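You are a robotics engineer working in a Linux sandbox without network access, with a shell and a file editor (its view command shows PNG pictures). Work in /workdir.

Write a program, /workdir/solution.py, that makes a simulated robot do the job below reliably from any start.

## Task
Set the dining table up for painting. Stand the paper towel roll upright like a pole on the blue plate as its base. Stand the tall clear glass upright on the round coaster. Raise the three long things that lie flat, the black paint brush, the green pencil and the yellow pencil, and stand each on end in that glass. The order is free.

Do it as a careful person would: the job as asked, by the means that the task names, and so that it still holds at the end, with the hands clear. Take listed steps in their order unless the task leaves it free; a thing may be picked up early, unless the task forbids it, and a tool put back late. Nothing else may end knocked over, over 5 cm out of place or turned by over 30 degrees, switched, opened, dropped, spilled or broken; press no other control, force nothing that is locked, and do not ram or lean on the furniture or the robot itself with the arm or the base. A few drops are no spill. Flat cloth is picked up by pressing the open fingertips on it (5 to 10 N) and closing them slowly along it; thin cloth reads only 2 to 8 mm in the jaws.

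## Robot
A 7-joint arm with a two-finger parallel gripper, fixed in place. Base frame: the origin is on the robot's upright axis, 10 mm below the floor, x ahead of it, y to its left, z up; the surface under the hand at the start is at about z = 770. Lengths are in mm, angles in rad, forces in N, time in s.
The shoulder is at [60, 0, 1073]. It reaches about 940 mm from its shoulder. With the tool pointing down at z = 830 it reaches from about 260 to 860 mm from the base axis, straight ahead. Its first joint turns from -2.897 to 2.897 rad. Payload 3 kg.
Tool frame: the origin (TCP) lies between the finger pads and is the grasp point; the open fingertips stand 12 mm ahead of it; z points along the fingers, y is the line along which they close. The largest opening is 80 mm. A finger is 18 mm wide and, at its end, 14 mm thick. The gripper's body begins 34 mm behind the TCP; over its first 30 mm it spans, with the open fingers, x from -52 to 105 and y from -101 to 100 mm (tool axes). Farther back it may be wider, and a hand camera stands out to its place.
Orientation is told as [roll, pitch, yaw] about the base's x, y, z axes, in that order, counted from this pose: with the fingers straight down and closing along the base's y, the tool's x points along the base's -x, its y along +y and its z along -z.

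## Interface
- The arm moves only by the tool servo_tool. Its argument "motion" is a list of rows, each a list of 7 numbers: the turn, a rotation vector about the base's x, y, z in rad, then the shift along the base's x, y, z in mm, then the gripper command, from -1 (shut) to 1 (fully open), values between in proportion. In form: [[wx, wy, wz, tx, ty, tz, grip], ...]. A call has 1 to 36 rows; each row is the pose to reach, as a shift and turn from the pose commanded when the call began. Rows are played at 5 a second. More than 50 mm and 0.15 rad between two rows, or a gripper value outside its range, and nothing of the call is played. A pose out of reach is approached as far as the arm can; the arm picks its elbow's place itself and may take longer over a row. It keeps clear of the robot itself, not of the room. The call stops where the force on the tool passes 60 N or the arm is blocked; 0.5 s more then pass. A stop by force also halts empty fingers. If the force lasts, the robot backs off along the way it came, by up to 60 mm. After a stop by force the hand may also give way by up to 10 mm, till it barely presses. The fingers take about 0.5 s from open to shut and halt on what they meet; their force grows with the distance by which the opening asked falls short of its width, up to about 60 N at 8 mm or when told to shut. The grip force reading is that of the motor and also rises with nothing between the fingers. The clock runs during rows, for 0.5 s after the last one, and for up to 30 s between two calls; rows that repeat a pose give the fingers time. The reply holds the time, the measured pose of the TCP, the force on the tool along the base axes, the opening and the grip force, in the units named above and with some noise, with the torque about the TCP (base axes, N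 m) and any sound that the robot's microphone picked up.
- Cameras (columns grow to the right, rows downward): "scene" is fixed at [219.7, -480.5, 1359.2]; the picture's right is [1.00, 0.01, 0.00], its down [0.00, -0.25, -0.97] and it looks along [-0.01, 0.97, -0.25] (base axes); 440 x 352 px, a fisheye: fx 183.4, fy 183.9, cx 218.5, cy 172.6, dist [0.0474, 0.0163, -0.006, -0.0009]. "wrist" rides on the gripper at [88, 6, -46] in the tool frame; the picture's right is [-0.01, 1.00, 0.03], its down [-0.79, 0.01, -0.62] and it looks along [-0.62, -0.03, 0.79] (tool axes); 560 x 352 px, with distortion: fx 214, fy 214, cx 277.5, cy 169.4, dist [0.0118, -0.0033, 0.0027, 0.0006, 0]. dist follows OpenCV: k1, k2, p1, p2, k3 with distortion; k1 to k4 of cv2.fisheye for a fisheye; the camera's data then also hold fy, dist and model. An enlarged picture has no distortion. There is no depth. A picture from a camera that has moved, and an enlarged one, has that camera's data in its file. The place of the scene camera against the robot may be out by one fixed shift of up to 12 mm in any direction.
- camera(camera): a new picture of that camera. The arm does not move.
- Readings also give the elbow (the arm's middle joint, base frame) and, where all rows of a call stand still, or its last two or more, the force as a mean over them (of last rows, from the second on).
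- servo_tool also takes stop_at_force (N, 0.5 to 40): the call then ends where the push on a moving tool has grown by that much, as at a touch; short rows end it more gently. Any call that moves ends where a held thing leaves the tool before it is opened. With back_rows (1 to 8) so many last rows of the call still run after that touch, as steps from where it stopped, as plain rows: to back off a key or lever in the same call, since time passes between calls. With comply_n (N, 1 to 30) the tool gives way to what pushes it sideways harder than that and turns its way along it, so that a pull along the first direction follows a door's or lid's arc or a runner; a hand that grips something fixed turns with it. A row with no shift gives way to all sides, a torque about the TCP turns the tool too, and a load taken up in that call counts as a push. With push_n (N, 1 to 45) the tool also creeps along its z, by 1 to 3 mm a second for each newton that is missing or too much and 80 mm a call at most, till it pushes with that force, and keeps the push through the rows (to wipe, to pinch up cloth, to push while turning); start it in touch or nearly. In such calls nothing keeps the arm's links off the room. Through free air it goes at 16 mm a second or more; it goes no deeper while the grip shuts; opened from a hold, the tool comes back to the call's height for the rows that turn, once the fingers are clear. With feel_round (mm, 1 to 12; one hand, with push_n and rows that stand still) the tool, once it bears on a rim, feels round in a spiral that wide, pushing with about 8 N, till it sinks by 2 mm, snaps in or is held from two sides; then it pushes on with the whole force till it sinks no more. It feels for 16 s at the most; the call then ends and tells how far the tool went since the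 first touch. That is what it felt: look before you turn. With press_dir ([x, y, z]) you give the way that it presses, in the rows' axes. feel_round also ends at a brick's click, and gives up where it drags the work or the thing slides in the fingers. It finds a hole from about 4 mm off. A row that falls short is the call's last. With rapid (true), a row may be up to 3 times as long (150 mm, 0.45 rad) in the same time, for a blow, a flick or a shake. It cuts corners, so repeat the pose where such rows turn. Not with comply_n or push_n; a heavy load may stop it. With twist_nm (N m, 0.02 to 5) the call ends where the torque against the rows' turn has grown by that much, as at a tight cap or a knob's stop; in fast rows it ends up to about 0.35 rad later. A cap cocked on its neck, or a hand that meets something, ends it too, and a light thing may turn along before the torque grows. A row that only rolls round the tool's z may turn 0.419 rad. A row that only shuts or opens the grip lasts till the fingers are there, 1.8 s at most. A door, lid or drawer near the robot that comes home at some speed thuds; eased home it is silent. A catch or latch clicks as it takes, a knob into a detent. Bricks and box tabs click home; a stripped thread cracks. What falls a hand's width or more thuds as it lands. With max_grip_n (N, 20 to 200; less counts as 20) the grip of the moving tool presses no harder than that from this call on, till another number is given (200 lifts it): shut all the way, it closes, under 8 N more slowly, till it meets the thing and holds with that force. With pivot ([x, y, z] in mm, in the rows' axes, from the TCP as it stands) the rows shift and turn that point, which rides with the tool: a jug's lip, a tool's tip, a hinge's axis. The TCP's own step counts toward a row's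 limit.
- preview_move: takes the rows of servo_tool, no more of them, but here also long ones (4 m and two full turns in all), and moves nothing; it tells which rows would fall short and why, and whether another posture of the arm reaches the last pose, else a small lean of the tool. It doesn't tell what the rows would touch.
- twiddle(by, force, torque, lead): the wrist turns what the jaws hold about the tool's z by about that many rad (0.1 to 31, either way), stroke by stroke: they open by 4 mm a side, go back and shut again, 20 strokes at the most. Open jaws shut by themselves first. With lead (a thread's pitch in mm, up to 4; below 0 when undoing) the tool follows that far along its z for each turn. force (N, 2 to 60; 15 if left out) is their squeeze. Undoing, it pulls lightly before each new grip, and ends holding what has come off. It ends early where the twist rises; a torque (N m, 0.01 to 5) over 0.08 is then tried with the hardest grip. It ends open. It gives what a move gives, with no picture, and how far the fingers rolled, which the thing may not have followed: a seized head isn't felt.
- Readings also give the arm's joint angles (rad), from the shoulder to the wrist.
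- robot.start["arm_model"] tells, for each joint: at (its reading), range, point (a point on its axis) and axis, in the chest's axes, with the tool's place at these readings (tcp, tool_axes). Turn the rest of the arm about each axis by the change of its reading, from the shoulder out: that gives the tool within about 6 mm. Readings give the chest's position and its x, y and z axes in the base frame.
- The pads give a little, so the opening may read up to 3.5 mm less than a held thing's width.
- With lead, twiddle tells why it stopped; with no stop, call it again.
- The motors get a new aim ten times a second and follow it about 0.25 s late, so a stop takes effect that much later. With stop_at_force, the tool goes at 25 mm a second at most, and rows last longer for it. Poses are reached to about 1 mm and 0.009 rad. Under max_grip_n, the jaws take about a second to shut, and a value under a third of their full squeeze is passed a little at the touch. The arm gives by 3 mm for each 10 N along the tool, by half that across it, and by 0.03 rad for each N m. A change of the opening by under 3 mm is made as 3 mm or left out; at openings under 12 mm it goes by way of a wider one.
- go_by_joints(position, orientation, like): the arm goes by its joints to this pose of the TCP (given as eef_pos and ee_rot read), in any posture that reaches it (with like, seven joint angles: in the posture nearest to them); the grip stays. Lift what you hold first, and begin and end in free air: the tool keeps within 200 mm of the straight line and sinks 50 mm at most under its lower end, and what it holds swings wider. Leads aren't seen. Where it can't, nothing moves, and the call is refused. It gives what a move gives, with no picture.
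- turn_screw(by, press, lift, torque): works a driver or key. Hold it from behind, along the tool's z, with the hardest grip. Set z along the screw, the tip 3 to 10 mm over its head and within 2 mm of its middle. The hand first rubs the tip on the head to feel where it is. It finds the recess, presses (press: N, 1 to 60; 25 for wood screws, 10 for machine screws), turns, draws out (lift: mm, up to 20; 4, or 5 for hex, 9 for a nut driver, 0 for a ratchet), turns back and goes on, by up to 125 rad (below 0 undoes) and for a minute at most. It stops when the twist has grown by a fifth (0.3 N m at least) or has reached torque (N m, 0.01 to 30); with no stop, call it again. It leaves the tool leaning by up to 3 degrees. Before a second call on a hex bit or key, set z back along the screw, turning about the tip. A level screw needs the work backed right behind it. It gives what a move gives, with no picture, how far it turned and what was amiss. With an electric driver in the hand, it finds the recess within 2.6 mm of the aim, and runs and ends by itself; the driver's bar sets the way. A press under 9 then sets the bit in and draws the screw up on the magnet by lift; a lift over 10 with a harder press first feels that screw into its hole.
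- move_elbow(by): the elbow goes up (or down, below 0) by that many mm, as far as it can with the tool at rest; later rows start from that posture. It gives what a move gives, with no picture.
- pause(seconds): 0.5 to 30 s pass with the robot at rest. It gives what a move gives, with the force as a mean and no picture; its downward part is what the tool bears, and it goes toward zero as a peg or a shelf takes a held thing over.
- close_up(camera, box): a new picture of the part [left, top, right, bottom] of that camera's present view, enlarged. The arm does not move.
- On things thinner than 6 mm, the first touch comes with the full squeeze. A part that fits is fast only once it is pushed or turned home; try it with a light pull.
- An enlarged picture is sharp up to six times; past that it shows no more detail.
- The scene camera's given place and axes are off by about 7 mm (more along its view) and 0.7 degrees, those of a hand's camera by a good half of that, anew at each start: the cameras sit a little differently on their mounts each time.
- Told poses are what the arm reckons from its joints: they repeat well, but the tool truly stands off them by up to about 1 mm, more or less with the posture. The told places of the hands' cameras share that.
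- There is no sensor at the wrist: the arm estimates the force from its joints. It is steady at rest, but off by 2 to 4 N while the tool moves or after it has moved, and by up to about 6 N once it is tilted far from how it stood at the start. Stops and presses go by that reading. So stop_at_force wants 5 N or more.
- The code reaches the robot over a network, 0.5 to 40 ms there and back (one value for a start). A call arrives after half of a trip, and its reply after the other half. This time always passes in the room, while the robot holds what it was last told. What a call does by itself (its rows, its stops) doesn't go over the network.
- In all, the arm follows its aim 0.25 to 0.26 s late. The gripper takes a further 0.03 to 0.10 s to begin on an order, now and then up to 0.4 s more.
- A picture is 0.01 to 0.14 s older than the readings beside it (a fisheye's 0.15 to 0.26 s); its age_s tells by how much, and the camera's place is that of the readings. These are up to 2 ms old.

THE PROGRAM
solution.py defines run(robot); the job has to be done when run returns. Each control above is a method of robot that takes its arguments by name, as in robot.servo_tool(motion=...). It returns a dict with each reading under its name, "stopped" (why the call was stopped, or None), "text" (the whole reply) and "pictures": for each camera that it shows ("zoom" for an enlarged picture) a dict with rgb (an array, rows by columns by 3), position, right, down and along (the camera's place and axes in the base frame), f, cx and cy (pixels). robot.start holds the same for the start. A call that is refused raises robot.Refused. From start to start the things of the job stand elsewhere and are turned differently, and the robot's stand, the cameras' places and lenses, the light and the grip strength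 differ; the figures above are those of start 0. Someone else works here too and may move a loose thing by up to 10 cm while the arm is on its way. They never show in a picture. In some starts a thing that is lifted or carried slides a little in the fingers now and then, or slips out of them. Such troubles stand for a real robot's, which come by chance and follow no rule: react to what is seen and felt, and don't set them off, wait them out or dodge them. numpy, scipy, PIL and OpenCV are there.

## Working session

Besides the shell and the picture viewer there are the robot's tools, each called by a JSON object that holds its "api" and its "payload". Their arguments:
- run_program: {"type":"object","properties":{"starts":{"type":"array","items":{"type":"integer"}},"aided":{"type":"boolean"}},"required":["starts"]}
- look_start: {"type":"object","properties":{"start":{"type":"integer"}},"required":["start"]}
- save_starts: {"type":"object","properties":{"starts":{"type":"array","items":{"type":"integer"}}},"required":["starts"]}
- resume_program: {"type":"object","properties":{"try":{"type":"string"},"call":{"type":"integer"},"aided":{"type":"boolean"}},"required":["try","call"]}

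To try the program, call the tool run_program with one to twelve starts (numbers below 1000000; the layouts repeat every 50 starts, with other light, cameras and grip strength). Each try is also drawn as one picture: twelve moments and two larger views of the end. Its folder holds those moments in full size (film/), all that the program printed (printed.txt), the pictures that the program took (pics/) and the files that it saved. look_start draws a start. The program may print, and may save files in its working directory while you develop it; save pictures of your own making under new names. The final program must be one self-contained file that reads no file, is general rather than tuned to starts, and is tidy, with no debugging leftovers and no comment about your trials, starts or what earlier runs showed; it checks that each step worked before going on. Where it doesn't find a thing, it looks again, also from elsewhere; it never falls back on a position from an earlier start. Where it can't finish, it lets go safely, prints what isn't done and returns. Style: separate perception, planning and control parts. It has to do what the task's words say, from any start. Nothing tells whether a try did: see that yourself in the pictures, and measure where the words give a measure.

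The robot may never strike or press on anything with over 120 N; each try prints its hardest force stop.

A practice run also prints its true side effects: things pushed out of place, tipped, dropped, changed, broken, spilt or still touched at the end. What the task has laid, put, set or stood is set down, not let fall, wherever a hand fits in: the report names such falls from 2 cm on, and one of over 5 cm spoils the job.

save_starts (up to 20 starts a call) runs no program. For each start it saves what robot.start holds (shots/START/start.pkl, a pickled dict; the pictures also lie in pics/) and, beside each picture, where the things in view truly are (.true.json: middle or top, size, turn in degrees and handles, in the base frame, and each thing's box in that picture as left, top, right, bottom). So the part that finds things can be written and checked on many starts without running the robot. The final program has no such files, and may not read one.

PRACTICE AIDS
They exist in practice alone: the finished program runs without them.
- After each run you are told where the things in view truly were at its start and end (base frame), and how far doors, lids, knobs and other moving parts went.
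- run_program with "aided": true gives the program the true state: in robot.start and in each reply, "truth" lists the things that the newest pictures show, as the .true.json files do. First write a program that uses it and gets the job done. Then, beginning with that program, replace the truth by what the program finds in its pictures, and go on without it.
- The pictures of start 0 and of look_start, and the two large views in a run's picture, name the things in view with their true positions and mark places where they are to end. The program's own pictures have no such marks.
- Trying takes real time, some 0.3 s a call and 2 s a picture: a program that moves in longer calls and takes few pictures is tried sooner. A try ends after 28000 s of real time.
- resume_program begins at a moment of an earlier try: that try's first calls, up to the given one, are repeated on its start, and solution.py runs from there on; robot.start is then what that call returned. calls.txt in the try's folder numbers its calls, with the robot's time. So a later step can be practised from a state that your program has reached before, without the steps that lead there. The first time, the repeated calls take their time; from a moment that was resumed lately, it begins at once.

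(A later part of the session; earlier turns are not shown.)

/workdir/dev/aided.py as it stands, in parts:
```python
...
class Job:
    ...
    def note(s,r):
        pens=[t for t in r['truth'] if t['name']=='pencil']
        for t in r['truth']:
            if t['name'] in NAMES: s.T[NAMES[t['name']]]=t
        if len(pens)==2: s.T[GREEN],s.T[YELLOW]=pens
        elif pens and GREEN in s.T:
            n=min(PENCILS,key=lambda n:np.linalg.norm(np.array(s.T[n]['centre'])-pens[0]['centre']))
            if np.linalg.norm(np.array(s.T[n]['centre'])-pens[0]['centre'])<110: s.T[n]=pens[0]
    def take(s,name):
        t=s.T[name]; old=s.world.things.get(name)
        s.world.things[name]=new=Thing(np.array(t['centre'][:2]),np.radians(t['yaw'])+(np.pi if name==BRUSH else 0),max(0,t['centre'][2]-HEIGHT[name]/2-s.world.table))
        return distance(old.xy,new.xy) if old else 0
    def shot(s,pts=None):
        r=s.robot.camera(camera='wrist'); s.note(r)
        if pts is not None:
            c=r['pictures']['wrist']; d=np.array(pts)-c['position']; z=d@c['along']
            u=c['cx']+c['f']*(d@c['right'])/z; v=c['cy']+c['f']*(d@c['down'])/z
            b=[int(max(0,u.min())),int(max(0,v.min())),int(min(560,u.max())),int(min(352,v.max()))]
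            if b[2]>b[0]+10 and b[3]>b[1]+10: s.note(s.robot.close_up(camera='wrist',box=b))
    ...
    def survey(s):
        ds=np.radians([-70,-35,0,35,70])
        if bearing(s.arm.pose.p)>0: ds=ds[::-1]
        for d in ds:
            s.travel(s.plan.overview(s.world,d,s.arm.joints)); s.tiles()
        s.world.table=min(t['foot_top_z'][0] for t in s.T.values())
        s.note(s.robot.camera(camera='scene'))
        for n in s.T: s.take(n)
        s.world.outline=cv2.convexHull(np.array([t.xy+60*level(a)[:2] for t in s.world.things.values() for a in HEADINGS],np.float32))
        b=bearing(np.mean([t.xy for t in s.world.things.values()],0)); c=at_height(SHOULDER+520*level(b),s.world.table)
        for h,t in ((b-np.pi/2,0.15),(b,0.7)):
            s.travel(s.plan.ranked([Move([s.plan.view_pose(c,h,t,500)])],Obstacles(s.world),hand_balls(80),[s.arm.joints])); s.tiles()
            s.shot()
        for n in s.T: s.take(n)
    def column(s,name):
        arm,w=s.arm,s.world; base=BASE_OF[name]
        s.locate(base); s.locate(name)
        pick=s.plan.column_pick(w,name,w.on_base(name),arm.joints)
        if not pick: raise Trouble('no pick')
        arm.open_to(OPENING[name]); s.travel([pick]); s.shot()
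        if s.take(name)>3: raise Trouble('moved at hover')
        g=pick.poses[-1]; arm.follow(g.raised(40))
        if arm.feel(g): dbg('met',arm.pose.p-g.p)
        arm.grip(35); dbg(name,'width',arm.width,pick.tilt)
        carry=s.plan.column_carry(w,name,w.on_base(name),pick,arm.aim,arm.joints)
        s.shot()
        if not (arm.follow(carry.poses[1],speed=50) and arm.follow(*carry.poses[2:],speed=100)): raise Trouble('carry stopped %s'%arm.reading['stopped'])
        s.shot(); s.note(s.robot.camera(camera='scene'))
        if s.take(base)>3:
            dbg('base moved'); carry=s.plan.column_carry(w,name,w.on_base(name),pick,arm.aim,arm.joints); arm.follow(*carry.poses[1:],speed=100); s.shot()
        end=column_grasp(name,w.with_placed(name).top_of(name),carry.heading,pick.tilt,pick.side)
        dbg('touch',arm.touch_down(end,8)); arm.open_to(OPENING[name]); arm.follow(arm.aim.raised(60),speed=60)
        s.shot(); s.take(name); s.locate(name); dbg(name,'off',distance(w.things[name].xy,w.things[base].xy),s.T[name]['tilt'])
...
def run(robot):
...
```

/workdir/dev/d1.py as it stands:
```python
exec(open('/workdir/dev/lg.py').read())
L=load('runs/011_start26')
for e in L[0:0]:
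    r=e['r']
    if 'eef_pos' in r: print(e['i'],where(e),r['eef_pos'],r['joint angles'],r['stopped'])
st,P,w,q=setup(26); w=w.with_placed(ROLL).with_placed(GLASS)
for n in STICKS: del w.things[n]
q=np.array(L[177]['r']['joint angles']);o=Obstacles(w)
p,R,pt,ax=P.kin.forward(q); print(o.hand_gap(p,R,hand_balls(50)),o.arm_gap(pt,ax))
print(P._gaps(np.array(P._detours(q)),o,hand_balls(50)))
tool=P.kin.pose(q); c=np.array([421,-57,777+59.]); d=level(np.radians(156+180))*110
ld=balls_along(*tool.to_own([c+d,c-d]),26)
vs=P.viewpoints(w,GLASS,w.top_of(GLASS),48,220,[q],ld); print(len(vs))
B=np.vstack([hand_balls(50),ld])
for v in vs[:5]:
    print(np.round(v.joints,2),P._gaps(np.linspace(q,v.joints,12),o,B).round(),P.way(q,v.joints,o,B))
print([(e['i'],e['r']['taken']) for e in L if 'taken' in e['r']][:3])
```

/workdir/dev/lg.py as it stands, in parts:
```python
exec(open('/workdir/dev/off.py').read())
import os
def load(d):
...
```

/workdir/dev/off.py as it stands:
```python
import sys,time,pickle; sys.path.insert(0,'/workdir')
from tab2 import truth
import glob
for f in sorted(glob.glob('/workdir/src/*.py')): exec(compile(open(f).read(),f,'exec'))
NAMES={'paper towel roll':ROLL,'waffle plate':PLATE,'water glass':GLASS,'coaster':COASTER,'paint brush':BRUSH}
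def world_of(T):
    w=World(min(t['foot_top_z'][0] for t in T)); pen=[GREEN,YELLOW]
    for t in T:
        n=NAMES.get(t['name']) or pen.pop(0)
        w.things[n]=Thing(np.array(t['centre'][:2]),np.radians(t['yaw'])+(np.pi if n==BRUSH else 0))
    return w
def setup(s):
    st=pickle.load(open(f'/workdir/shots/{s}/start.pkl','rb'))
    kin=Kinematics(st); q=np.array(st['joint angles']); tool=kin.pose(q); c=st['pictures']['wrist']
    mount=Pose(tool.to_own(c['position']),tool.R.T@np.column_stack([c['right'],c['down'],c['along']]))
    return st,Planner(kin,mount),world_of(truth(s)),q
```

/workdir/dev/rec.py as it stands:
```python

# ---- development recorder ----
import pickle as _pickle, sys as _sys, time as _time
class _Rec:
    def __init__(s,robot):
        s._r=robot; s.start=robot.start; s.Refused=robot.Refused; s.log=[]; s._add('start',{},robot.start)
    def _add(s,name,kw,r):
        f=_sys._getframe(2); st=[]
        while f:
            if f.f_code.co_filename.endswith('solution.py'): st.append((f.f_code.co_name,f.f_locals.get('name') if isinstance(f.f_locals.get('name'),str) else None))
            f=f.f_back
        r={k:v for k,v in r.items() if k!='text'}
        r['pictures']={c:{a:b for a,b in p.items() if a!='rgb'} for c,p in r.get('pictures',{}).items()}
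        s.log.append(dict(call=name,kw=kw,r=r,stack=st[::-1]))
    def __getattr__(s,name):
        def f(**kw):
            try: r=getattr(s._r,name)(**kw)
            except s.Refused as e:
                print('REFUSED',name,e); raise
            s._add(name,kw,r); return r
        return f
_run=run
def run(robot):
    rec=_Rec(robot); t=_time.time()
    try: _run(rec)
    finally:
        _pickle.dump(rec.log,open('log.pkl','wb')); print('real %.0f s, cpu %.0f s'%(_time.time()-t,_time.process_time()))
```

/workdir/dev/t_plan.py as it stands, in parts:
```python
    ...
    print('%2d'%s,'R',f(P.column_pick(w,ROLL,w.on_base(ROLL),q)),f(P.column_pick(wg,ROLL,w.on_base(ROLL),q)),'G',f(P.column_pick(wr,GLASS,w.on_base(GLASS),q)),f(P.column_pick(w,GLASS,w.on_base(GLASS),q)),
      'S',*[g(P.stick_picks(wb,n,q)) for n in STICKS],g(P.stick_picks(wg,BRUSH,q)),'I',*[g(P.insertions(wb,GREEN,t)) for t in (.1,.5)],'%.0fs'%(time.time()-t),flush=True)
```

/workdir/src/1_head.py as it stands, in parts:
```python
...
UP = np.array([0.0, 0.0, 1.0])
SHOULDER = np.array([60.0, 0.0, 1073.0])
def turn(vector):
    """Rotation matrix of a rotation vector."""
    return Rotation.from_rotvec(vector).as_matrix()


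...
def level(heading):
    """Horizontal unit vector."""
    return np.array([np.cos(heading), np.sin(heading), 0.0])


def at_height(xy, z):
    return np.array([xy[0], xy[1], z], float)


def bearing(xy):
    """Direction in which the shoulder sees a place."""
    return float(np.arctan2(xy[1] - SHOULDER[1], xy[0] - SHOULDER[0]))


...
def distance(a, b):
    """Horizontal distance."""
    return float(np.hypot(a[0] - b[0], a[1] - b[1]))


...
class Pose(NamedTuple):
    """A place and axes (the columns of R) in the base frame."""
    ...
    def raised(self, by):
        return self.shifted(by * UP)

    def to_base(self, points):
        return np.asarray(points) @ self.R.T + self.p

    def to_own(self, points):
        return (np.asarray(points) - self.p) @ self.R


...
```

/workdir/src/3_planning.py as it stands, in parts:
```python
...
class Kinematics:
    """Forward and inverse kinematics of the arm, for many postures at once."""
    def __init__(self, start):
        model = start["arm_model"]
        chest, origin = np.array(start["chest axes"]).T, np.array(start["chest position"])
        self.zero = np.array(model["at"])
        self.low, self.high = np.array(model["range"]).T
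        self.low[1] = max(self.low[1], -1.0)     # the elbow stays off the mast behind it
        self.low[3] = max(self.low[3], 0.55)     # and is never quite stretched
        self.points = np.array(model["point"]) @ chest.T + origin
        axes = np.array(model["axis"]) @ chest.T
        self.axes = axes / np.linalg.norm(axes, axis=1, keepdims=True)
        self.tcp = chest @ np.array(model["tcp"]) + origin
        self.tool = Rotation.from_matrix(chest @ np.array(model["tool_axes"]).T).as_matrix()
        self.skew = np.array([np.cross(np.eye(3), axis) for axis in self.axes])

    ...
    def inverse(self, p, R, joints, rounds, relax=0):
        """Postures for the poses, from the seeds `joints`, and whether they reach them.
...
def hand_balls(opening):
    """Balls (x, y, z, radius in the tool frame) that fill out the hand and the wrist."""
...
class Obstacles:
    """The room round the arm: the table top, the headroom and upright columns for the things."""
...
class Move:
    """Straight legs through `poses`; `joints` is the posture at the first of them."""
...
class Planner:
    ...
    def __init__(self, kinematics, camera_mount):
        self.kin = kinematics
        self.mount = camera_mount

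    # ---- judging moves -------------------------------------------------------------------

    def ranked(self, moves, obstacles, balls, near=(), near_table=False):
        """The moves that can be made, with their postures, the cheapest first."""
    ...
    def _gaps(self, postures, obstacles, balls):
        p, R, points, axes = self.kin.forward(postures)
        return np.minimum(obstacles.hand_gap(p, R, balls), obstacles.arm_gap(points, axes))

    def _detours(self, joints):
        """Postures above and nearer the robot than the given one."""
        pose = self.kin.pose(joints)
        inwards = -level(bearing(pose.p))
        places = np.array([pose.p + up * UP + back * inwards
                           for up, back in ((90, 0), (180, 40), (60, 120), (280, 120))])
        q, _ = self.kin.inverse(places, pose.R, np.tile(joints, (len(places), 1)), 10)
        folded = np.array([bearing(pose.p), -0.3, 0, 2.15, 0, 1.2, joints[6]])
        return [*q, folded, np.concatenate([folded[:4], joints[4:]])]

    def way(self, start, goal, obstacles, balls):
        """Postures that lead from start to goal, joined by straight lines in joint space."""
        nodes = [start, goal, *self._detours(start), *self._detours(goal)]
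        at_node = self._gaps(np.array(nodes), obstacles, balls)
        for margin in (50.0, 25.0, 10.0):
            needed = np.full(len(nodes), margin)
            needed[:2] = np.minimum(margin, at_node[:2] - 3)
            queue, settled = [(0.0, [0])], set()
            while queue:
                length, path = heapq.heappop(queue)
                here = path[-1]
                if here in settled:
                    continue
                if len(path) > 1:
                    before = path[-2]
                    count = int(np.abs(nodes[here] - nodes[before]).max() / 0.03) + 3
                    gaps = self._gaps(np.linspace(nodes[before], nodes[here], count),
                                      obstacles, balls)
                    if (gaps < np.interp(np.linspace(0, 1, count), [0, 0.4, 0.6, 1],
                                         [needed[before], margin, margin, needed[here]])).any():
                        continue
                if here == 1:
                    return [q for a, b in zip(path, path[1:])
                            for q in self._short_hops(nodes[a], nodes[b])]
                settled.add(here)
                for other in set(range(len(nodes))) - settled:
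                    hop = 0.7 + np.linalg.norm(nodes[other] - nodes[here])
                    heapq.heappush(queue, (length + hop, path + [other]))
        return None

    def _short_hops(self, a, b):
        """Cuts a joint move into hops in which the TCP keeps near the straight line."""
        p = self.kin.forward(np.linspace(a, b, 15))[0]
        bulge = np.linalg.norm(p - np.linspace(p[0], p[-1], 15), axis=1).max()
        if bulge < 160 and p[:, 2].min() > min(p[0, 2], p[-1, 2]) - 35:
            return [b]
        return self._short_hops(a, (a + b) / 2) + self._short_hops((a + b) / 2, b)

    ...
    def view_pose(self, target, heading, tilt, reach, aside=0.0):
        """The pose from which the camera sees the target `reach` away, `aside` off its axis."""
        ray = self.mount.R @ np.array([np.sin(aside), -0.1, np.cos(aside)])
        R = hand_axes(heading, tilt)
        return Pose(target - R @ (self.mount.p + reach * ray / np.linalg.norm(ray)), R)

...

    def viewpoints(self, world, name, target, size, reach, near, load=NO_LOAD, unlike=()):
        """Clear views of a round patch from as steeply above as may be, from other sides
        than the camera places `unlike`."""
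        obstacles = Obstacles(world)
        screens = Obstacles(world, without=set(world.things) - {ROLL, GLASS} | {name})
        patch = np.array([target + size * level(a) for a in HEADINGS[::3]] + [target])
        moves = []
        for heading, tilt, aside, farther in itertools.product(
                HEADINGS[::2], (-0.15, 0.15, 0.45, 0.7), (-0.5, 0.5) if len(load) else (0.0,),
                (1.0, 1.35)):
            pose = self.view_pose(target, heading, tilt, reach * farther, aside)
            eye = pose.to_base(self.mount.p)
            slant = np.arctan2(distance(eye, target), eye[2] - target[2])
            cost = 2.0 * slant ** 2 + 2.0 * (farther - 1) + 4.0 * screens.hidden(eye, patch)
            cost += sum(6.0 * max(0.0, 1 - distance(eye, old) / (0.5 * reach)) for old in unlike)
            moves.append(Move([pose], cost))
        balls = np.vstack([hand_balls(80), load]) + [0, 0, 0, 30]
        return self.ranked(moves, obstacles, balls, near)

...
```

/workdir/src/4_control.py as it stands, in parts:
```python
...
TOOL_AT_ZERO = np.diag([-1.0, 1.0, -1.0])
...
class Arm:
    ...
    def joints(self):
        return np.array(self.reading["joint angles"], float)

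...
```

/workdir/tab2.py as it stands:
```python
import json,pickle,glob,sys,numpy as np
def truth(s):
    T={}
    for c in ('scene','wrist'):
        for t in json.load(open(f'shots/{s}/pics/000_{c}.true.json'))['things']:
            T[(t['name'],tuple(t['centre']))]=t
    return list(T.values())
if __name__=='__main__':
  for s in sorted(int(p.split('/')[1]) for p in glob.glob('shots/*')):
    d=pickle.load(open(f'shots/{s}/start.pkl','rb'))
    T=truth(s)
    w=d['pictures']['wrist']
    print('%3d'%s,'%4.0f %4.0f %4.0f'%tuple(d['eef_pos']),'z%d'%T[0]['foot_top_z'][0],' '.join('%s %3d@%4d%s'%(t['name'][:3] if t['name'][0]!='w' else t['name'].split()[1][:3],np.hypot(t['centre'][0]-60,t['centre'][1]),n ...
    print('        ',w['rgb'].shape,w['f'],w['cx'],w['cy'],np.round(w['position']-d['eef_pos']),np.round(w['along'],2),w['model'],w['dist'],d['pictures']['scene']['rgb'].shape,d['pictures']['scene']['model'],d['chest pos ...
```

```bash
cd /workdir; python3 - <<'E'
s=open('src/3_planning.py').read()
i=s.index("    def _detours"); j=s.index("    def _short_hops")
s=s[:i]+'''    def _detours(self, joints):
        """Postures above the given one, and with the arm drawn in."""
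        pose = self.kin.pose(joints)
        inwards = np.sign(480 - distance(pose.p, SHOULDER)) * level(bearing(pose.p))
        places = np.array([pose.p + up * UP + back * inwards for up, back in
                           ((40, 0), (100, 0), (180, 40), (60, 120), (280, 120))])
        q, _ = self.kin.inverse(places, pose.R, np.tile(joints, (len(places), 1)), 10)
        folded = np.array([bearing(pose.p), -0.2, 0, 2.0, 0, 1.2, joints[6]])
        return [*q, folded, np.concatenate([folded[:4], joints[4:]]),
                joints - [0, 0.3, 0, 0.2, 0, 0, 0]]

    def way(self, start, goal, obstacles, balls):
        """Postures that lead from start to goal, joined by straight lines in joint space."""
        nodes = np.array([start, goal, *self._detours(start), *self._detours(goal)])
        for margin, extra in ((50.0, 0), (35.0, 18), (20.0, 0), (8.0, 18)):
            scattered = nodes[:extra] + self.random.normal(0, 0.3, (extra, 7))
            nodes = np.vstack([nodes, scattered])
            nodes[2:] = np.clip(nodes[2:], self.kin.low + 0.1, self.kin.high - 0.1)
            path = self._shortest(nodes, margin, obstacles, balls)
            if path:
                return [q for a, b in zip(path, path[1:])
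                        for q in self._short_hops(nodes[a], nodes[b])]
        return None

    def _shortest(self, nodes, margin, obstacles, balls):
        """Numbers of the nodes on the shortest way from node 0 to node 1 that keeps the margin
        (or, near those two, the gap that they have)."""
        at_node = self._gaps(nodes, obstacles, balls)
        usable = {1, *np.flatnonzero(at_node > margin)}
        needed = np.minimum(margin, at_node - 3)
        queue = [(0.0, [0])]
        while queue:
            length, path = heapq.heappop(queue)
            here = path[-1]
            if len(path) > 1:
                if here not in usable:
                    continue
                before = path[-2]
                count = int(np.abs(nodes[here] - nodes[before]).max() / 0.03) + 3
                gaps = self._gaps(np.linspace(nodes[before], nodes[here], count), obstacles, balls)
                if (gaps < np.interp(np.linspace(0, 1, count), [0, 0.4, 0.6, 1],
                                     [needed[before], margin, margin, needed[here]])).any():
                    continue
            if here == 1:
                return path
            usable.discard(here)
            for other in usable:
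                hop = 0.7 + np.linalg.norm(nodes[other] - nodes[here])
                heapq.heappush(queue, (length + hop, path + [other]))
        return None

'''+s[j:]
s=s.replace("        self.mount = camera_mount\n","        self.mount = camera_mount\n        self.random = np.random.default_rng(0)\n")
s=s.replace("# and is never quite stretched\n","# and is never quite stretched\n        self.high[3] = min(self.high[3], 2.82)   # or quite folded\n")
open('src/3_planning.py','w').write(s)
s=open('dev/aided.py').read()
s=s.replace("t.xy+60*level(a)","t.xy+90*level(a)")
s=s.replace("        s.shot(); s.note(s.robot.camera(camera='scene'))\n        if s.take(base)","        s.shot(); s.note(s.robot.camera(camera='scene'))\n        if s.take(base)")
open('dev/aided.py','w').write(s)
E
python3 dev/d1.py | cut -c1-150 | tail -6 | head -3; export OMP_NUM_THREADS=1 OPENBLAS_NUM_THREADS=1; sed -i 's/g(P.stick_picks(/f(P.stick_pick(/g' dev/t_plan.py; python3 dev/t_plan.py $(seq 0 24) > v/p1.txt 2>&1 & python3 dev/t_plan.py $(seq 25 49) > v/p2.txt 2>&1; wait; cat v/p1.txt v/p2.txt | grep -e "---"; cat src/1_head.py src/3_planning.py src/4_control.py dev/aided.py dev/rec.py > solution.py
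```

```text
       1.68993437, 0.45902439])]
[ 0.5   0.18  0.    1.93 -0.23  1.43 -0.47] [ 42.   3. -26. -38. -40. -40. -33. -12.  25.  78.  92.  94.] [array([ 0.30752764, -0.09641648,  0.1443737
       -0.47596   , -1.5734408 ]), array([ 0.40157805,  0.04366362,  0.07357676,  2.04573359, -1.16594125,
10 R  2.9/0.1  2.9/0.1 G  2.9/0.3  2.9/0.3 S  2.1/0.5  2.0/0.7   ---      ---    I  3.1/0.1  1.2/0.5 2s
14 R  2.4/0.1  2.4/0.1 G  2.8/0.5   ---    S  1.8/0.5  1.4/0.5  2.9/0.7  3.1/0.7 I  0.7/0.1  0.7/0.5 2s
22 R  3.9/0.4  3.9/0.4 G  1.8/0.3  1.9/0.3 S   ---     1.5/0.7  1.6/0.7  1.5/0.5 I  1.3/0.1  0.9/0.5 3s
26 R  2.3/0.1  2.3/0.1 G  3.3/0.5  3.3/0.5 S  1.6/0.5  1.4/0.3   ---      ---    I  0.7/0.1  0.7/0.5 3s
27 R  3.2/0.3  3.2/0.3 G  2.9/0.5  3.1/0.5 S  2.2/0.5  2.1/0.5  4.3/0.5  3.8/0.3 I   ---     1.2/0.5 2s
29 R  4.2/0.5  4.2/0.5 G  1.6/0.3  1.6/0.3 S  1.7/0.3  1.4/0.5   ---      ---    I  0.8/0.1  0.7/0.5 2s
36 R  3.5/0.4  3.5/0.4 G  2.4/0.3  2.4/0.3 S   ---     1.4/0.5  1.7/0.1  1.3/0.3 I  0.8/0.1  0.7/0.5 2s
```

{"api": "run_program", "payload": {"starts": [0,1,2,3,5,6,8,9,12,27,34,42], "aided": true}}

```text
start 0: the program crashed; ended at 22 s after 38 calls; force stops 0; side effects: none; picture: runs/012_start0/film.png
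truly, at the start (base frame, mm): paper towel roll middle [930.0, -127.0, 909.0], turned -68.0 degrees; waffle plate middle [463.0, -316.0, 782.0], turned 75.0 degrees; water glass middle [827.0, 341.0, 840.0], turned -133.0 degrees; coaster middle [672.0, -11.0, 773.0], turned -169.0 degrees; paint brush middle [405.0, -22.0, 778.0], turned -22.0 degrees; pencil middle [536.0, 393.0, 774.0], turned -68.0 degrees; pencil middle [413.0, 271.0, 774.0], turned 69.0 degrees
truly, at the end (base frame, mm): paper towel roll middle [930.0, -127.0, 909.0], turned -68.0 degrees; waffle plate middle [463.0, -316.0, 782.0], turned 75.0 degrees; water glass middle [827.0, 341.0, 840.0], turned -133.0 degrees; coaster middle [672.0, -11.0, 773.0], turned -169.0 degrees; paint brush middle [405.0, -22.0, 778.0], turned -22.0 degrees; pencil middle [536.0, 393.0, 774.0], turned -68.0 degrees; pencil middle [413.0, 271.0, 774.0], turned 69.0 degrees
real 31 s, cpu 1 s
Traceback (most recent call last):
  File "solution.py", line 908, in run
    try: _run(rec)
         ~~~~^^^^^
  File "solution.py", line 874, in run
    j=Job(robot); j.survey()
                  ~~~~~~~~^^
  File "solution.py", line 808, in survey
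    s.travel(s.plan.ranked([Move([s.plan.view_pose(c,h,t,500)])],Obstacles(s.world),hand_balls(80),[s.arm.joints])); s.tiles()
    ~~~~~~~~^^^^^^^^^^^^^^^^^^^^^^^^^^^^^^^^^^^^^^^^^^^^^^^^^^^^^^^^^^^^^^^^^^^^^^^^^^^^^^^^^^^^^^^^^^^^^^^^^^^^^^^
  File "solution.py", line 791, in travel
    raise Trouble('no way')
<run_path>.Trouble: no way

start 1: the program crashed; ended at 24 s after 37 calls; force stops 0; side effects: none; picture: runs/012_start1/film.png
truly, at the start (base frame, mm): paper towel roll middle [793.0, -125.0, 893.0], turned -97.0 degrees; waffle plate middle [777.0, -346.0, 766.0], turned -79.0 degrees; water glass middle [783.0, 8.0, 824.0], turned -53.0 degrees; coaster middle [596.0, -65.0, 757.0], turned -162.0 degrees; paint brush middle [418.0, -259.0, 762.0], turned 116.0 degrees; pencil middle [757.0, 209.0, 757.0], turned -151.0 degrees; pencil middle [491.0, 182.0, 757.0], turned 3.0 degrees
truly, at the end (base frame, mm): paper towel roll middle [793.0, -125.0, 893.0], turned -97.0 degrees; waffle plate middle [777.0, -346.0, 766.0], turned -79.0 degrees; water glass middle [783.0, 8.0, 824.0], turned -53.0 degrees; coaster middle [596.0, -65.0, 757.0], turned -162.0 degrees; paint brush middle [418.0, -259.0, 762.0], turned 116.0 degrees; pencil middle [757.0, 209.0, 757.0], turned -151.0 degrees; pencil middle [491.0, 182.0, 757.0], turned 3.0 degrees
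real 33 s, cpu 1 s
Traceback (most recent call last):
  File "solution.py", line 908, in run
    try: _run(rec)
         ~~~~^^^^^
  File "solution.py", line 874, in run
    j=Job(robot); j.survey()
                  ~~~~~~~~^^
  File "solution.py", line 808, in survey
    s.travel(s.plan.ranked([Move([s.plan.view_pose(c,h,t,500)])],Obstacles(s.world),hand_balls(80),[s.arm.joints])); s.tiles()
    ~~~~~~~~^^^^^^^^^^^^^^^^^^^^^^^^^^^^^^^^^^^^^^^^^^^^^^^^^^^^^^^^^^^^^^^^^^^^^^^^^^^^^^^^^^^^^^^^^^^^^^^^^^^^^^^
  File "solution.py", line 791, in travel
    raise Trouble('no way')
<run_path>.Trouble: no way

start 2: the program crashed; ended at 23 s after 37 calls; force stops 0; side effects: none; picture: runs/012_start2/film.png
truly, at the start (base frame, mm): paper towel roll middle [874.0, 152.0, 891.0], turned 79.0 degrees; waffle plate middle [819.0, -274.0, 765.0], turned -171.0 degrees; water glass middle [845.0, 381.0, 822.0], turned -126.0 degrees; coaster middle [625.0, -4.0, 755.0], turned 170.0 degrees; paint brush middle [483.0, -255.0, 760.0], turned -49.0 degrees; pencil middle [745.0, 368.0, 756.0], turned 108.0 degrees; pencil middle [494.0, 161.0, 756.0], turned -134.0 degrees
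truly, at the end (base frame, mm): paper towel roll middle [874.0, 152.0, 891.0], turned 79.0 degrees; waffle plate middle [819.0, -274.0, 765.0], turned -171.0 degrees; water glass middle [845.0, 381.0, 822.0], turned -126.0 degrees; coaster middle [625.0, -4.0, 755.0], turned 170.0 degrees; paint brush middle [483.0, -255.0, 760.0], turned -49.0 degrees; pencil middle [745.0, 368.0, 756.0], turned 108.0 degrees; pencil middle [494.0, 161.0, 756.0], turned -134.0 degrees
real 33 s, cpu 1 s
Traceback (most recent call last):
  File "solution.py", line 908, in run
    try: _run(rec)
         ~~~~^^^^^
  File "solution.py", line 874, in run
    j=Job(robot); j.survey()
                  ~~~~~~~~^^
  File "solution.py", line 808, in survey
    s.travel(s.plan.ranked([Move([s.plan.view_pose(c,h,t,500)])],Obstacles(s.world),hand_balls(80),[s.arm.joints])); s.tiles()
    ~~~~~~~~^^^^^^^^^^^^^^^^^^^^^^^^^^^^^^^^^^^^^^^^^^^^^^^^^^^^^^^^^^^^^^^^^^^^^^^^^^^^^^^^^^^^^^^^^^^^^^^^^^^^^^^
  File "solution.py", line 791, in travel
    raise Trouble('no way')
<run_path>.Trouble: no way

start 3: the program crashed; ended at 22 s after 38 calls; force stops 0; side effects: none; picture: runs/012_start3/film.png
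truly, at the start (base frame, mm): paper towel roll middle [842.0, 121.0, 901.0], turned -160.0 degrees; waffle plate middle [821.0, -248.0, 774.0], turned -179.0 degrees; water glass middle [686.0, 322.0, 832.0], turned 14.0 degrees; coaster middle [591.0, -99.0, 765.0], turned -6.0 degrees; paint brush middle [500.0, 74.0, 770.0], turned -108.0 degrees; pencil middle [557.0, 500.0, 765.0], turned -43.0 degrees; pencil middle [459.0, 254.0, 765.0], turned 21.0 degrees
truly, at the end (base frame, mm): paper towel roll middle [842.0, 121.0, 901.0], turned -160.0 degrees; waffle plate middle [821.0, -248.0, 774.0], turned -179.0 degrees; water glass middle [686.0, 322.0, 832.0], turned 14.0 degrees; coaster middle [591.0, -99.0, 765.0], turned -6.0 degrees; paint brush middle [500.0, 74.0, 770.0], turned -108.0 degrees; pencil middle [557.0, 500.0, 765.0], turned -43.0 degrees; pencil middle [459.0, 254.0, 765.0], turned 21.0 degrees
real 33 s, cpu 1 s
Traceback (most recent call last):
  File "solution.py", line 908, in run
    try: _run(rec)
         ~~~~^^^^^
  File "solution.py", line 874, in run
    j=Job(robot); j.survey()
                  ~~~~~~~~^^
  File "solution.py", line 808, in survey
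    s.travel(s.plan.ranked([Move([s.plan.view_pose(c,h,t,500)])],Obstacles(s.world),hand_balls(80),[s.arm.joints])); s.tiles()
    ~~~~~~~~^^^^^^^^^^^^^^^^^^^^^^^^^^^^^^^^^^^^^^^^^^^^^^^^^^^^^^^^^^^^^^^^^^^^^^^^^^^^^^^^^^^^^^^^^^^^^^^^^^^^^^^
  File "solution.py", line 791, in travel
    raise Trouble('no way')
<run_path>.Trouble: no way

start 5: the program crashed; ended at 22 s after 37 calls; force stops 0; side effects: none; picture: runs/012_start5/film.png
truly, at the start (base frame, mm): paper towel roll middle [943.0, 48.0, 901.0], turned -96.0 degrees; waffle plate middle [655.0, -207.0, 774.0], turned 60.0 degrees; water glass middle [801.0, 247.0, 831.0], turned 139.0 degrees; coaster middle [613.0, 292.0, 765.0], turned 6.0 degrees; paint brush middle [478.0, 23.0, 770.0], turned -17.0 degrees; pencil middle [764.0, 464.0, 765.0], turned 98.0 degrees; pencil middle [491.0, 314.0, 765.0], turned -49.0 degrees
truly, at the end (base frame, mm): paper towel roll middle [943.0, 48.0, 901.0], turned -96.0 degrees; waffle plate middle [655.0, -207.0, 774.0], turned 60.0 degrees; water glass middle [801.0, 247.0, 831.0], turned 139.0 degrees; coaster middle [613.0, 292.0, 765.0], turned 6.0 degrees; paint brush middle [478.0, 23.0, 770.0], turned -17.0 degrees; pencil middle [764.0, 464.0, 765.0], turned 98.0 degrees; pencil middle [491.0, 314.0, 765.0], turned -49.0 degrees
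real 33 s, cpu 1 s
Traceback (most recent call last):
  File "solution.py", line 908, in run
    try: _run(rec)
         ~~~~^^^^^
  File "solution.py", line 874, in run
    j=Job(robot); j.survey()
                  ~~~~~~~~^^
  File "solution.py", line 808, in survey
    s.travel(s.plan.ranked([Move([s.plan.view_pose(c,h,t,500)])],Obstacles(s.world),hand_balls(80),[s.arm.joints])); s.tiles()
    ~~~~~~~~^^^^^^^^^^^^^^^^^^^^^^^^^^^^^^^^^^^^^^^^^^^^^^^^^^^^^^^^^^^^^^^^^^^^^^^^^^^^^^^^^^^^^^^^^^^^^^^^^^^^^^^
  File "solution.py", line 791, in travel
    raise Trouble('no way')
<run_path>.Trouble: no way

start 6: the program crashed; ended at 27 s after 38 calls; force stops 0; side effects: none; picture: runs/012_start6/film.png
truly, at the start (base frame, mm): paper towel roll middle [466.0, -777.0, 899.0], turned -102.0 degrees; waffle plate middle [220.0, -669.0, 772.0], turned -53.0 degrees; water glass middle [592.0, -357.0, 830.0], turned 99.0 degrees; coaster middle [588.0, -521.0, 763.0], turned -58.0 degrees; paint brush middle [190.0, -400.0, 768.0], turned 21.0 degrees; pencil middle [724.0, -208.0, 763.0], turned -107.0 degrees; pencil middle [565.0, -135.0, 763.0], turned -172.0 degrees
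truly, at the end (base frame, mm): paper towel roll middle [466.0, -777.0, 899.0], turned -102.0 degrees; waffle plate middle [220.0, -669.0, 772.0], turned -53.0 degrees; water glass middle [592.0, -357.0, 830.0], turned 99.0 degrees; coaster middle [588.0, -521.0, 763.0], turned -58.0 degrees; paint brush middle [190.0, -400.0, 768.0], turned 21.0 degrees; pencil middle [724.0, -208.0, 763.0], turned -107.0 degrees; pencil middle [565.0, -135.0, 763.0], turned -172.0 degrees
real 35 s, cpu 1 s
Traceback (most recent call last):
  File "solution.py", line 908, in run
    try: _run(rec)
         ~~~~^^^^^
  File "solution.py", line 874, in run
    j=Job(robot); j.survey()
                  ~~~~~~~~^^
  File "solution.py", line 808, in survey
    s.travel(s.plan.ranked([Move([s.plan.view_pose(c,h,t,500)])],Obstacles(s.world),hand_balls(80),[s.arm.joints])); s.tiles()
    ~~~~~~~~^^^^^^^^^^^^^^^^^^^^^^^^^^^^^^^^^^^^^^^^^^^^^^^^^^^^^^^^^^^^^^^^^^^^^^^^^^^^^^^^^^^^^^^^^^^^^^^^^^^^^^^
  File "solution.py", line 791, in travel
    raise Trouble('no way')
<run_path>.Trouble: no way

start 8: the program crashed; ended at 22 s after 37 calls; force stops 0; side effects: none; picture: runs/012_start8/film.png
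truly, at the start (base frame, mm): paper towel roll middle [852.0, -25.0, 891.0], turned -161.0 degrees; waffle plate middle [867.0, -238.0, 764.0], turned 26.0 degrees; water glass middle [806.0, 464.0, 821.0], turned -53.0 degrees; coaster middle [562.0, -86.0, 755.0], turned -28.0 degrees; paint brush middle [419.0, 41.0, 760.0], turned -14.0 degrees; pencil middle [483.0, 369.0, 755.0], turned 167.0 degrees; pencil middle [468.0, 196.0, 755.0], turned 4.0 degrees
truly, at the end (base frame, mm): paper towel roll middle [852.0, -25.0, 891.0], turned -161.0 degrees; waffle plate middle [867.0, -238.0, 764.0], turned 26.0 degrees; water glass middle [806.0, 464.0, 821.0], turned -53.0 degrees; coaster middle [562.0, -86.0, 755.0], turned -28.0 degrees; paint brush middle [419.0, 41.0, 760.0], turned -14.0 degrees; pencil middle [483.0, 369.0, 755.0], turned 167.0 degrees; pencil middle [468.0, 196.0, 755.0], turned 4.0 degrees
real 31 s, cpu 1 s
Traceback (most recent call last):
  File "solution.py", line 908, in run
    try: _run(rec)
         ~~~~^^^^^
  File "solution.py", line 874, in run
    j=Job(robot); j.survey()
                  ~~~~~~~~^^
  File "solution.py", line 808, in survey
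    s.travel(s.plan.ranked([Move([s.plan.view_pose(c,h,t,500)])],Obstacles(s.world),hand_balls(80),[s.arm.joints])); s.tiles()
    ~~~~~~~~^^^^^^^^^^^^^^^^^^^^^^^^^^^^^^^^^^^^^^^^^^^^^^^^^^^^^^^^^^^^^^^^^^^^^^^^^^^^^^^^^^^^^^^^^^^^^^^^^^^^^^^
  File "solution.py", line 791, in travel
    raise Trouble('no way')
<run_path>.Trouble: no way

start 9: the program crashed; ended at 23 s after 37 calls; force stops 0; side effects: none; picture: runs/012_start9/film.png
truly, at the start (base frame, mm): paper towel roll middle [843.0, -16.0, 904.0], turned -44.0 degrees; waffle plate middle [580.0, -320.0, 777.0], turned -80.0 degrees; water glass middle [674.0, 296.0, 835.0], turned -114.0 degrees; coaster middle [725.0, 149.0, 768.0], turned 90.0 degrees; paint brush middle [564.0, -100.0, 773.0], turned 174.0 degrees; pencil middle [552.0, 417.0, 768.0], turned 63.0 degrees; pencil middle [480.0, 113.0, 768.0], turned -104.0 degrees
truly, at the end (base frame, mm): paper towel roll middle [843.0, -16.0, 904.0], turned -44.0 degrees; waffle plate middle [580.0, -320.0, 777.0], turned -80.0 degrees; water glass middle [674.0, 296.0, 835.0], turned -114.0 degrees; coaster middle [725.0, 149.0, 768.0], turned 90.0 degrees; paint brush middle [564.0, -100.0, 773.0], turned 174.0 degrees; pencil middle [552.0, 417.0, 768.0], turned 63.0 degrees; pencil middle [480.0, 113.0, 768.0], turned -104.0 degrees
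real 31 s, cpu 1 s
Traceback (most recent call last):
  File "solution.py", line 908, in run
    try: _run(rec)
         ~~~~^^^^^
  File "solution.py", line 874, in run
    j=Job(robot); j.survey()
                  ~~~~~~~~^^
  File "solution.py", line 808, in survey
    s.travel(s.plan.ranked([Move([s.plan.view_pose(c,h,t,500)])],Obstacles(s.world),hand_balls(80),[s.arm.joints])); s.tiles()
    ~~~~~~~~^^^^^^^^^^^^^^^^^^^^^^^^^^^^^^^^^^^^^^^^^^^^^^^^^^^^^^^^^^^^^^^^^^^^^^^^^^^^^^^^^^^^^^^^^^^^^^^^^^^^^^^
  File "solution.py", line 791, in travel
    raise Trouble('no way')
<run_path>.Trouble: no way

start 12: the program crashed; ended at 24 s after 38 calls; force stops 0; side effects: none; picture: runs/012_start12/film.png
truly, at the start (base frame, mm): paper towel roll middle [643.0, -658.0, 907.0], turned -118.0 degrees; waffle plate middle [327.0, -644.0, 780.0], turned 1.0 degrees; water glass middle [657.0, -345.0, 838.0], turned 153.0 degrees; coaster middle [403.0, -404.0, 771.0], turned 20.0 degrees; paint brush middle [81.0, -423.0, 776.0], turned -120.0 degrees; pencil middle [689.0, -172.0, 772.0], turned 11.0 degrees; pencil middle [499.0, -83.0, 772.0], turned -75.0 degrees
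truly, at the end (base frame, mm): paper towel roll middle [643.0, -658.0, 907.0], turned -118.0 degrees; waffle plate middle [327.0, -644.0, 780.0], turned 1.0 degrees; water glass middle [657.0, -345.0, 838.0], turned 153.0 degrees; coaster middle [403.0, -404.0, 771.0], turned 20.0 degrees; paint brush middle [81.0, -423.0, 776.0], turned -120.0 degrees; pencil middle [689.0, -172.0, 772.0], turned 11.0 degrees; pencil middle [499.0, -83.0, 772.0], turned -75.0 degrees
real 33 s, cpu 1 s
Traceback (most recent call last):
  File "solution.py", line 908, in run
    try: _run(rec)
         ~~~~^^^^^
  File "solution.py", line 874, in run
    j=Job(robot); j.survey()
                  ~~~~~~~~^^
  File "solution.py", line 808, in survey
    s.travel(s.plan.ranked([Move([s.plan.view_pose(c,h,t,500)])],Obstacles(s.world),hand_balls(80),[s.arm.joints])); s.tiles()
    ~~~~~~~~^^^^^^^^^^^^^^^^^^^^^^^^^^^^^^^^^^^^^^^^^^^^^^^^^^^^^^^^^^^^^^^^^^^^^^^^^^^^^^^^^^^^^^^^^^^^^^^^^^^^^^^
  File "solution.py", line 791, in travel
    raise Trouble('no way')
<run_path>.Trouble: no way

start 27: the program crashed; ended at 22 s after 37 calls; force stops 0; side effects: none; picture: runs/012_start27/film.png
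truly, at the start (base frame, mm): paper towel roll middle [718.0, 520.0, 899.0], turned -10.0 degrees; waffle plate middle [572.0, 342.0, 772.0], turned 19.0 degrees; water glass middle [182.0, 856.0, 830.0], turned -20.0 degrees; coaster middle [577.0, 653.0, 763.0], turned -138.0 degrees; paint brush middle [360.0, 284.0, 768.0], turned -48.0 degrees; pencil middle [245.0, 663.0, 764.0], turned 0.0 degrees; pencil middle [125.0, 543.0, 764.0], turned -142.0 degrees
truly, at the end (base frame, mm): paper towel roll middle [718.0, 520.0, 899.0], turned -10.0 degrees; waffle plate middle [572.0, 342.0, 772.0], turned 19.0 degrees; water glass middle [182.0, 856.0, 830.0], turned -20.0 degrees; coaster middle [577.0, 653.0, 763.0], turned -138.0 degrees; paint brush middle [360.0, 284.0, 768.0], turned -48.0 degrees; pencil middle [245.0, 663.0, 764.0], turned 0.0 degrees; pencil middle [125.0, 543.0, 764.0], turned -142.0 degrees
real 32 s, cpu 1 s
Traceback (most recent call last):
  File "solution.py", line 908, in run
    try: _run(rec)
         ~~~~^^^^^
  File "solution.py", line 874, in run
    j=Job(robot); j.survey()
                  ~~~~~~~~^^
  File "solution.py", line 808, in survey
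    s.travel(s.plan.ranked([Move([s.plan.view_pose(c,h,t,500)])],Obstacles(s.world),hand_balls(80),[s.arm.joints])); s.tiles()
    ~~~~~~~~^^^^^^^^^^^^^^^^^^^^^^^^^^^^^^^^^^^^^^^^^^^^^^^^^^^^^^^^^^^^^^^^^^^^^^^^^^^^^^^^^^^^^^^^^^^^^^^^^^^^^^^
  File "solution.py", line 791, in travel
    raise Trouble('no way')
<run_path>.Trouble: no way

start 34: the program crashed; ended at 23 s after 38 calls; force stops 0; side effects: none; picture: runs/012_start34/film.png
truly, at the start (base frame, mm): paper towel roll middle [289.0, 729.0, 905.0], turned 20.0 degrees; waffle plate middle [487.0, 710.0, 778.0], turned 176.0 degrees; water glass middle [25.0, 857.0, 836.0], turned -159.0 degrees; coaster middle [174.0, 550.0, 769.0], turned 76.0 degrees; paint brush middle [608.0, 436.0, 774.0], turned 178.0 degrees; pencil middle [-13.0, 614.0, 770.0], turned -134.0 degrees; pencil middle [166.0, 476.0, 770.0], turned -15.0 degrees
truly, at the end (base frame, mm): paper towel roll middle [289.0, 729.0, 905.0], turned 20.0 degrees; waffle plate middle [487.0, 710.0, 778.0], turned 176.0 degrees; water glass middle [25.0, 857.0, 836.0], turned -159.0 degrees; coaster middle [174.0, 550.0, 769.0], turned 76.0 degrees; paint brush middle [608.0, 436.0, 774.0], turned 178.0 degrees; pencil middle [-13.0, 614.0, 770.0], turned -134.0 degrees; pencil middle [166.0, 476.0, 770.0], turned -15.0 degrees
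real 32 s, cpu 1 s
Traceback (most recent call last):
  File "solution.py", line 908, in run
    try: _run(rec)
         ~~~~^^^^^
  File "solution.py", line 874, in run
    j=Job(robot); j.survey()
                  ~~~~~~~~^^
  File "solution.py", line 808, in survey
    s.travel(s.plan.ranked([Move([s.plan.view_pose(c,h,t,500)])],Obstacles(s.world),hand_balls(80),[s.arm.joints])); s.tiles()
    ~~~~~~~~^^^^^^^^^^^^^^^^^^^^^^^^^^^^^^^^^^^^^^^^^^^^^^^^^^^^^^^^^^^^^^^^^^^^^^^^^^^^^^^^^^^^^^^^^^^^^^^^^^^^^^^
  File "solution.py", line 791, in travel
    raise Trouble('no way')
<run_path>.Trouble: no way

start 42: the program crashed; ended at 23 s after 37 calls; force stops 0; side effects: none; picture: runs/012_start42/film.png
truly, at the start (base frame, mm): paper towel roll middle [776.0, -399.0, 901.0], turned -145.0 degrees; waffle plate middle [425.0, -610.0, 774.0], turned 136.0 degrees; water glass middle [751.0, -157.0, 831.0], turned -87.0 degrees; coaster middle [391.0, -120.0, 765.0], turned -45.0 degrees; paint brush middle [260.0, -327.0, 770.0], turned 60.0 degrees; pencil middle [808.0, -19.0, 765.0], turned 58.0 degrees; pencil middle [606.0, -53.0, 765.0], turned -71.0 degrees
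truly, at the end (base frame, mm): paper towel roll middle [776.0, -399.0, 901.0], turned -145.0 degrees; waffle plate middle [425.0, -610.0, 774.0], turned 136.0 degrees; water glass middle [751.0, -157.0, 831.0], turned -87.0 degrees; coaster middle [391.0, -120.0, 765.0], turned -45.0 degrees; paint brush middle [260.0, -327.0, 770.0], turned 60.0 degrees; pencil middle [808.0, -19.0, 765.0], turned 58.0 degrees; pencil middle [606.0, -53.0, 765.0], turned -71.0 degrees
real 32 s, cpu 1 s
Traceback (most recent call last):
  File "solution.py", line 908, in run
    try: _run(rec)
         ~~~~^^^^^
  File "solution.py", line 874, in run
    j=Job(robot); j.survey()
                  ~~~~~~~~^^
  File "solution.py", line 808, in survey
    s.travel(s.plan.ranked([Move([s.plan.view_pose(c,h,t,500)])],Obstacles(s.world),hand_balls(80),[s.arm.joints])); s.tiles()
    ~~~~~~~~^^^^^^^^^^^^^^^^^^^^^^^^^^^^^^^^^^^^^^^^^^^^^^^^^^^^^^^^^^^^^^^^^^^^^^^^^^^^^^^^^^^^^^^^^^^^^^^^^^^^^^^
  File "solution.py", line 791, in travel
    raise Trouble('no way')
<run_path>.Trouble: no way
```

```bash
cd /workdir; python3 - <<'E'
s=open('src/3_planning.py').read()
s=s.replace('''    def viewpoints(self''','''    def cross_view(self, world, direction, heading, joints):
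        """High views of the table in `direction`, with the hand turned to about `heading`."""
        moves = []
        for out, off, tilt in itertools.product((520, 600), (-0.3, 0, 0.3), (0.45, 0.7)):
            target = at_height(SHOULDER + out * level(direction), world.table)
            moves.append(Move([self.view_pose(target, heading + off, tilt, 500)], abs(off)))
        return self.ranked(moves, Obstacles(world), hand_balls(80), [joints])

    def viewpoints(self''')
open('src/3_planning.py','w').write(s)
s=open('dev/aided.py').read()
s=s.replace("s.plan.ranked([Move([s.plan.view_pose(c,h,t,500)])],Obstacles(s.world),hand_balls(80),[s.arm.joints])","s.plan.cross_view(s.world,b,h,s.arm.joints)")
open('dev/aided.py','w').write(s)
E
cat > dev/mock.py <<'E'
class Mock:
    class Refused(Exception): pass
    def __init__(s,n,T=None):
        s.start=pickle.load(open(f'/workdir/shots/{n}/start.pkl','rb')); s.T=T or truth(n); s.start['truth']=s.T
        s.k=Kinematics(s.start); s.q=np.array(s.start['joint angles']); s.P=s.k.pose(s.q); s.w=80; s.held=None; s.n=0
        c=s.c=s.start['pictures']['wrist']; s.m=Pose(s.P.to_own(c['position']),s.P.R.T@np.column_stack([c['right'],c['down'],c['along']]))
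        s.z=min(t['foot_top_z'][0] for t in s.T)
    def rd(s,stopped=None):
        if s.held:
            t,rel,d=s.held; t['centre']=list(s.P.to_base(rel)); d=s.P.R@d; t['yaw']=np.degrees(np.arctan2(d[1],d[0])); t['tilt']=round(np.degrees(np.arcsin(min(1,abs(d[2])))))
        return {'eef_pos':list(s.P.p),'ee_rot':list(Rotation.from_matrix(s.P.R@TOOL_AT_ZERO).as_euler('xyz')),'joint angles':list(s.q),'gripper_width':s.w,'stopped':stopped,'truth':s.T,'contact_force':[0,0,0],'finger_force':0,'pictures':{},'clock':0}
    def go_by_joints(s,position,orientation,like):
        s.n+=1; s.q=np.array(like); s.P=s.k.pose(s.q); return s.rd()
    def low(s):
        if not s.held: return s.P.p[2]-12*abs(s.P.R[2,2])-9*abs(s.P.R[2,0])-s.z
        s.rd(); t=s.held[0]; z=t['centre'][2]-s.z
        on=lambda n:any(n in u['name'] and distance(u['centre'],t['centre'])<60 for u in s.T)
        if 'roll' in t['name']: return z-139.5-14*on('plate')
        if 'glass' in t['name']: return z-70-7*on('coaster')
        return z-(t['size'][0]/2+16 if t['tilt']>45 else t['size'][2]/2)
    def servo_tool(s,motion,**kw):
        s.n+=1; P0=s.P; M=np.array(motion); D=np.diff(np.vstack([np.zeros(7),M]),axis=0)
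        assert len(M)<=36 and np.linalg.norm(D[:,:3],axis=1).max()<=.15 and np.linalg.norm(D[:,3:6],axis=1).max()<=50
        for r in M:
            P=Pose(P0.p+r[3:6],turn(r[:3])@P0.R); q,ok=s.k.inverse(P.p,P.R,s.q,8)
            if not ok[0]: print('MOCK short',np.round(s.q,2)); return s.rd('short')
            dz=P.p[2]-s.P.p[2]; s.q=q[0]; s.P=P
            if 'stop_at_force' in kw and dz<-.1 and s.low()<0: s.P=s.P.raised(-s.low()); return s.rd('force')
        w=(M[-1,6]+1)*40
        if w>0: s.rd(); s.held=None; s.w=w
        elif not s.held:
            def dist(t):
                c=np.array(t['centre']); d=level(np.radians(t['yaw']))
                if t['name'] in('pencil','paint brush'): return np.linalg.norm(c+np.clip((s.P.p-c)@d,-100,100)*d-s.P.p)
                return np.linalg.norm(c+UP*t['size'][2]/2-s.P.p)
            t=min((t for t in s.T if t['name'] not in('coaster','waffle plate')),key=dist)
            s.held=(t,s.P.to_own(t['centre']),s.P.R.T@level(np.radians(t['yaw']))); s.w={'pencil':6.2,'paint brush':50.3,'water glass':70,'paper towel roll':56}[t['name']]
        return s.rd()
    def camera(s,camera,box=None):
        R=s.P.R@s.m.R; c={**s.c,'position':s.P.to_base(s.m.p),'right':R[:,0],'down':R[:,1],'along':R[:,2]}
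        return {'pictures':{camera if box is None else 'zoom':c},'truth':s.T,'stopped':None}
    close_up=camera
E
cat > dev/t_mock.py <<'E'
exec(open('/workdir/dev/off.py').read()); exec(open('/workdir/dev/mock.py').read())
import os; os.chdir('/tmp'); exec(compile(open('/workdir/dev/aided.py').read(),'/workdir/dev/aided.py','exec')); os.chdir('/workdir')
for n in map(int,sys.argv[1:]):
    m=Mock(n)
    try: run(m)
    except Exception as e: print(n,'CRASH',repr(e))
    print(n,m.n,end='; ',flush=True)
E
export OMP_NUM_THREADS=1 OPENBLAS_NUM_THREADS=1; python3 dev/t_mock.py $(seq 0 24) > v/p1.txt 2>&1 & python3 dev/t_mock.py $(seq 25 49) > v/p2.txt 2>&1; wait; cat v/p1.txt v/p2.txt | cut -c1-400 | head -40
```

```text
0 105; 1 103; 2 104; 3 101; 4 101; 5 104; 6 100; 7 105; 8 102; 9 103; 10 CRASH AttributeError("'NoneType' object has no attribute 'tilt'")
10 14; 11 106; 12 108; 13 101; 14 104; 15 107; 16 104; 17 102; 18 104; 19 104; 20 102; 21 106; 22 CRASH AttributeError("'NoneType' object has no attribute 'joints'")
22 47; 23 101; 24 106; 25 100; 26 127; 27 107; 28 107; 29 120; 30 103; 31 101; 32 106; 33 104; 34 104; 35 101; 36 CRASH AttributeError("'NoneType' object has no attribute 'joints'")
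36 46; 37 109; 38 111; 39 104; 40 111; 41 102; 42 102; 43 105; 44 100; 45 108; 46 105; 47 104; 48 104; 49 99; 
```

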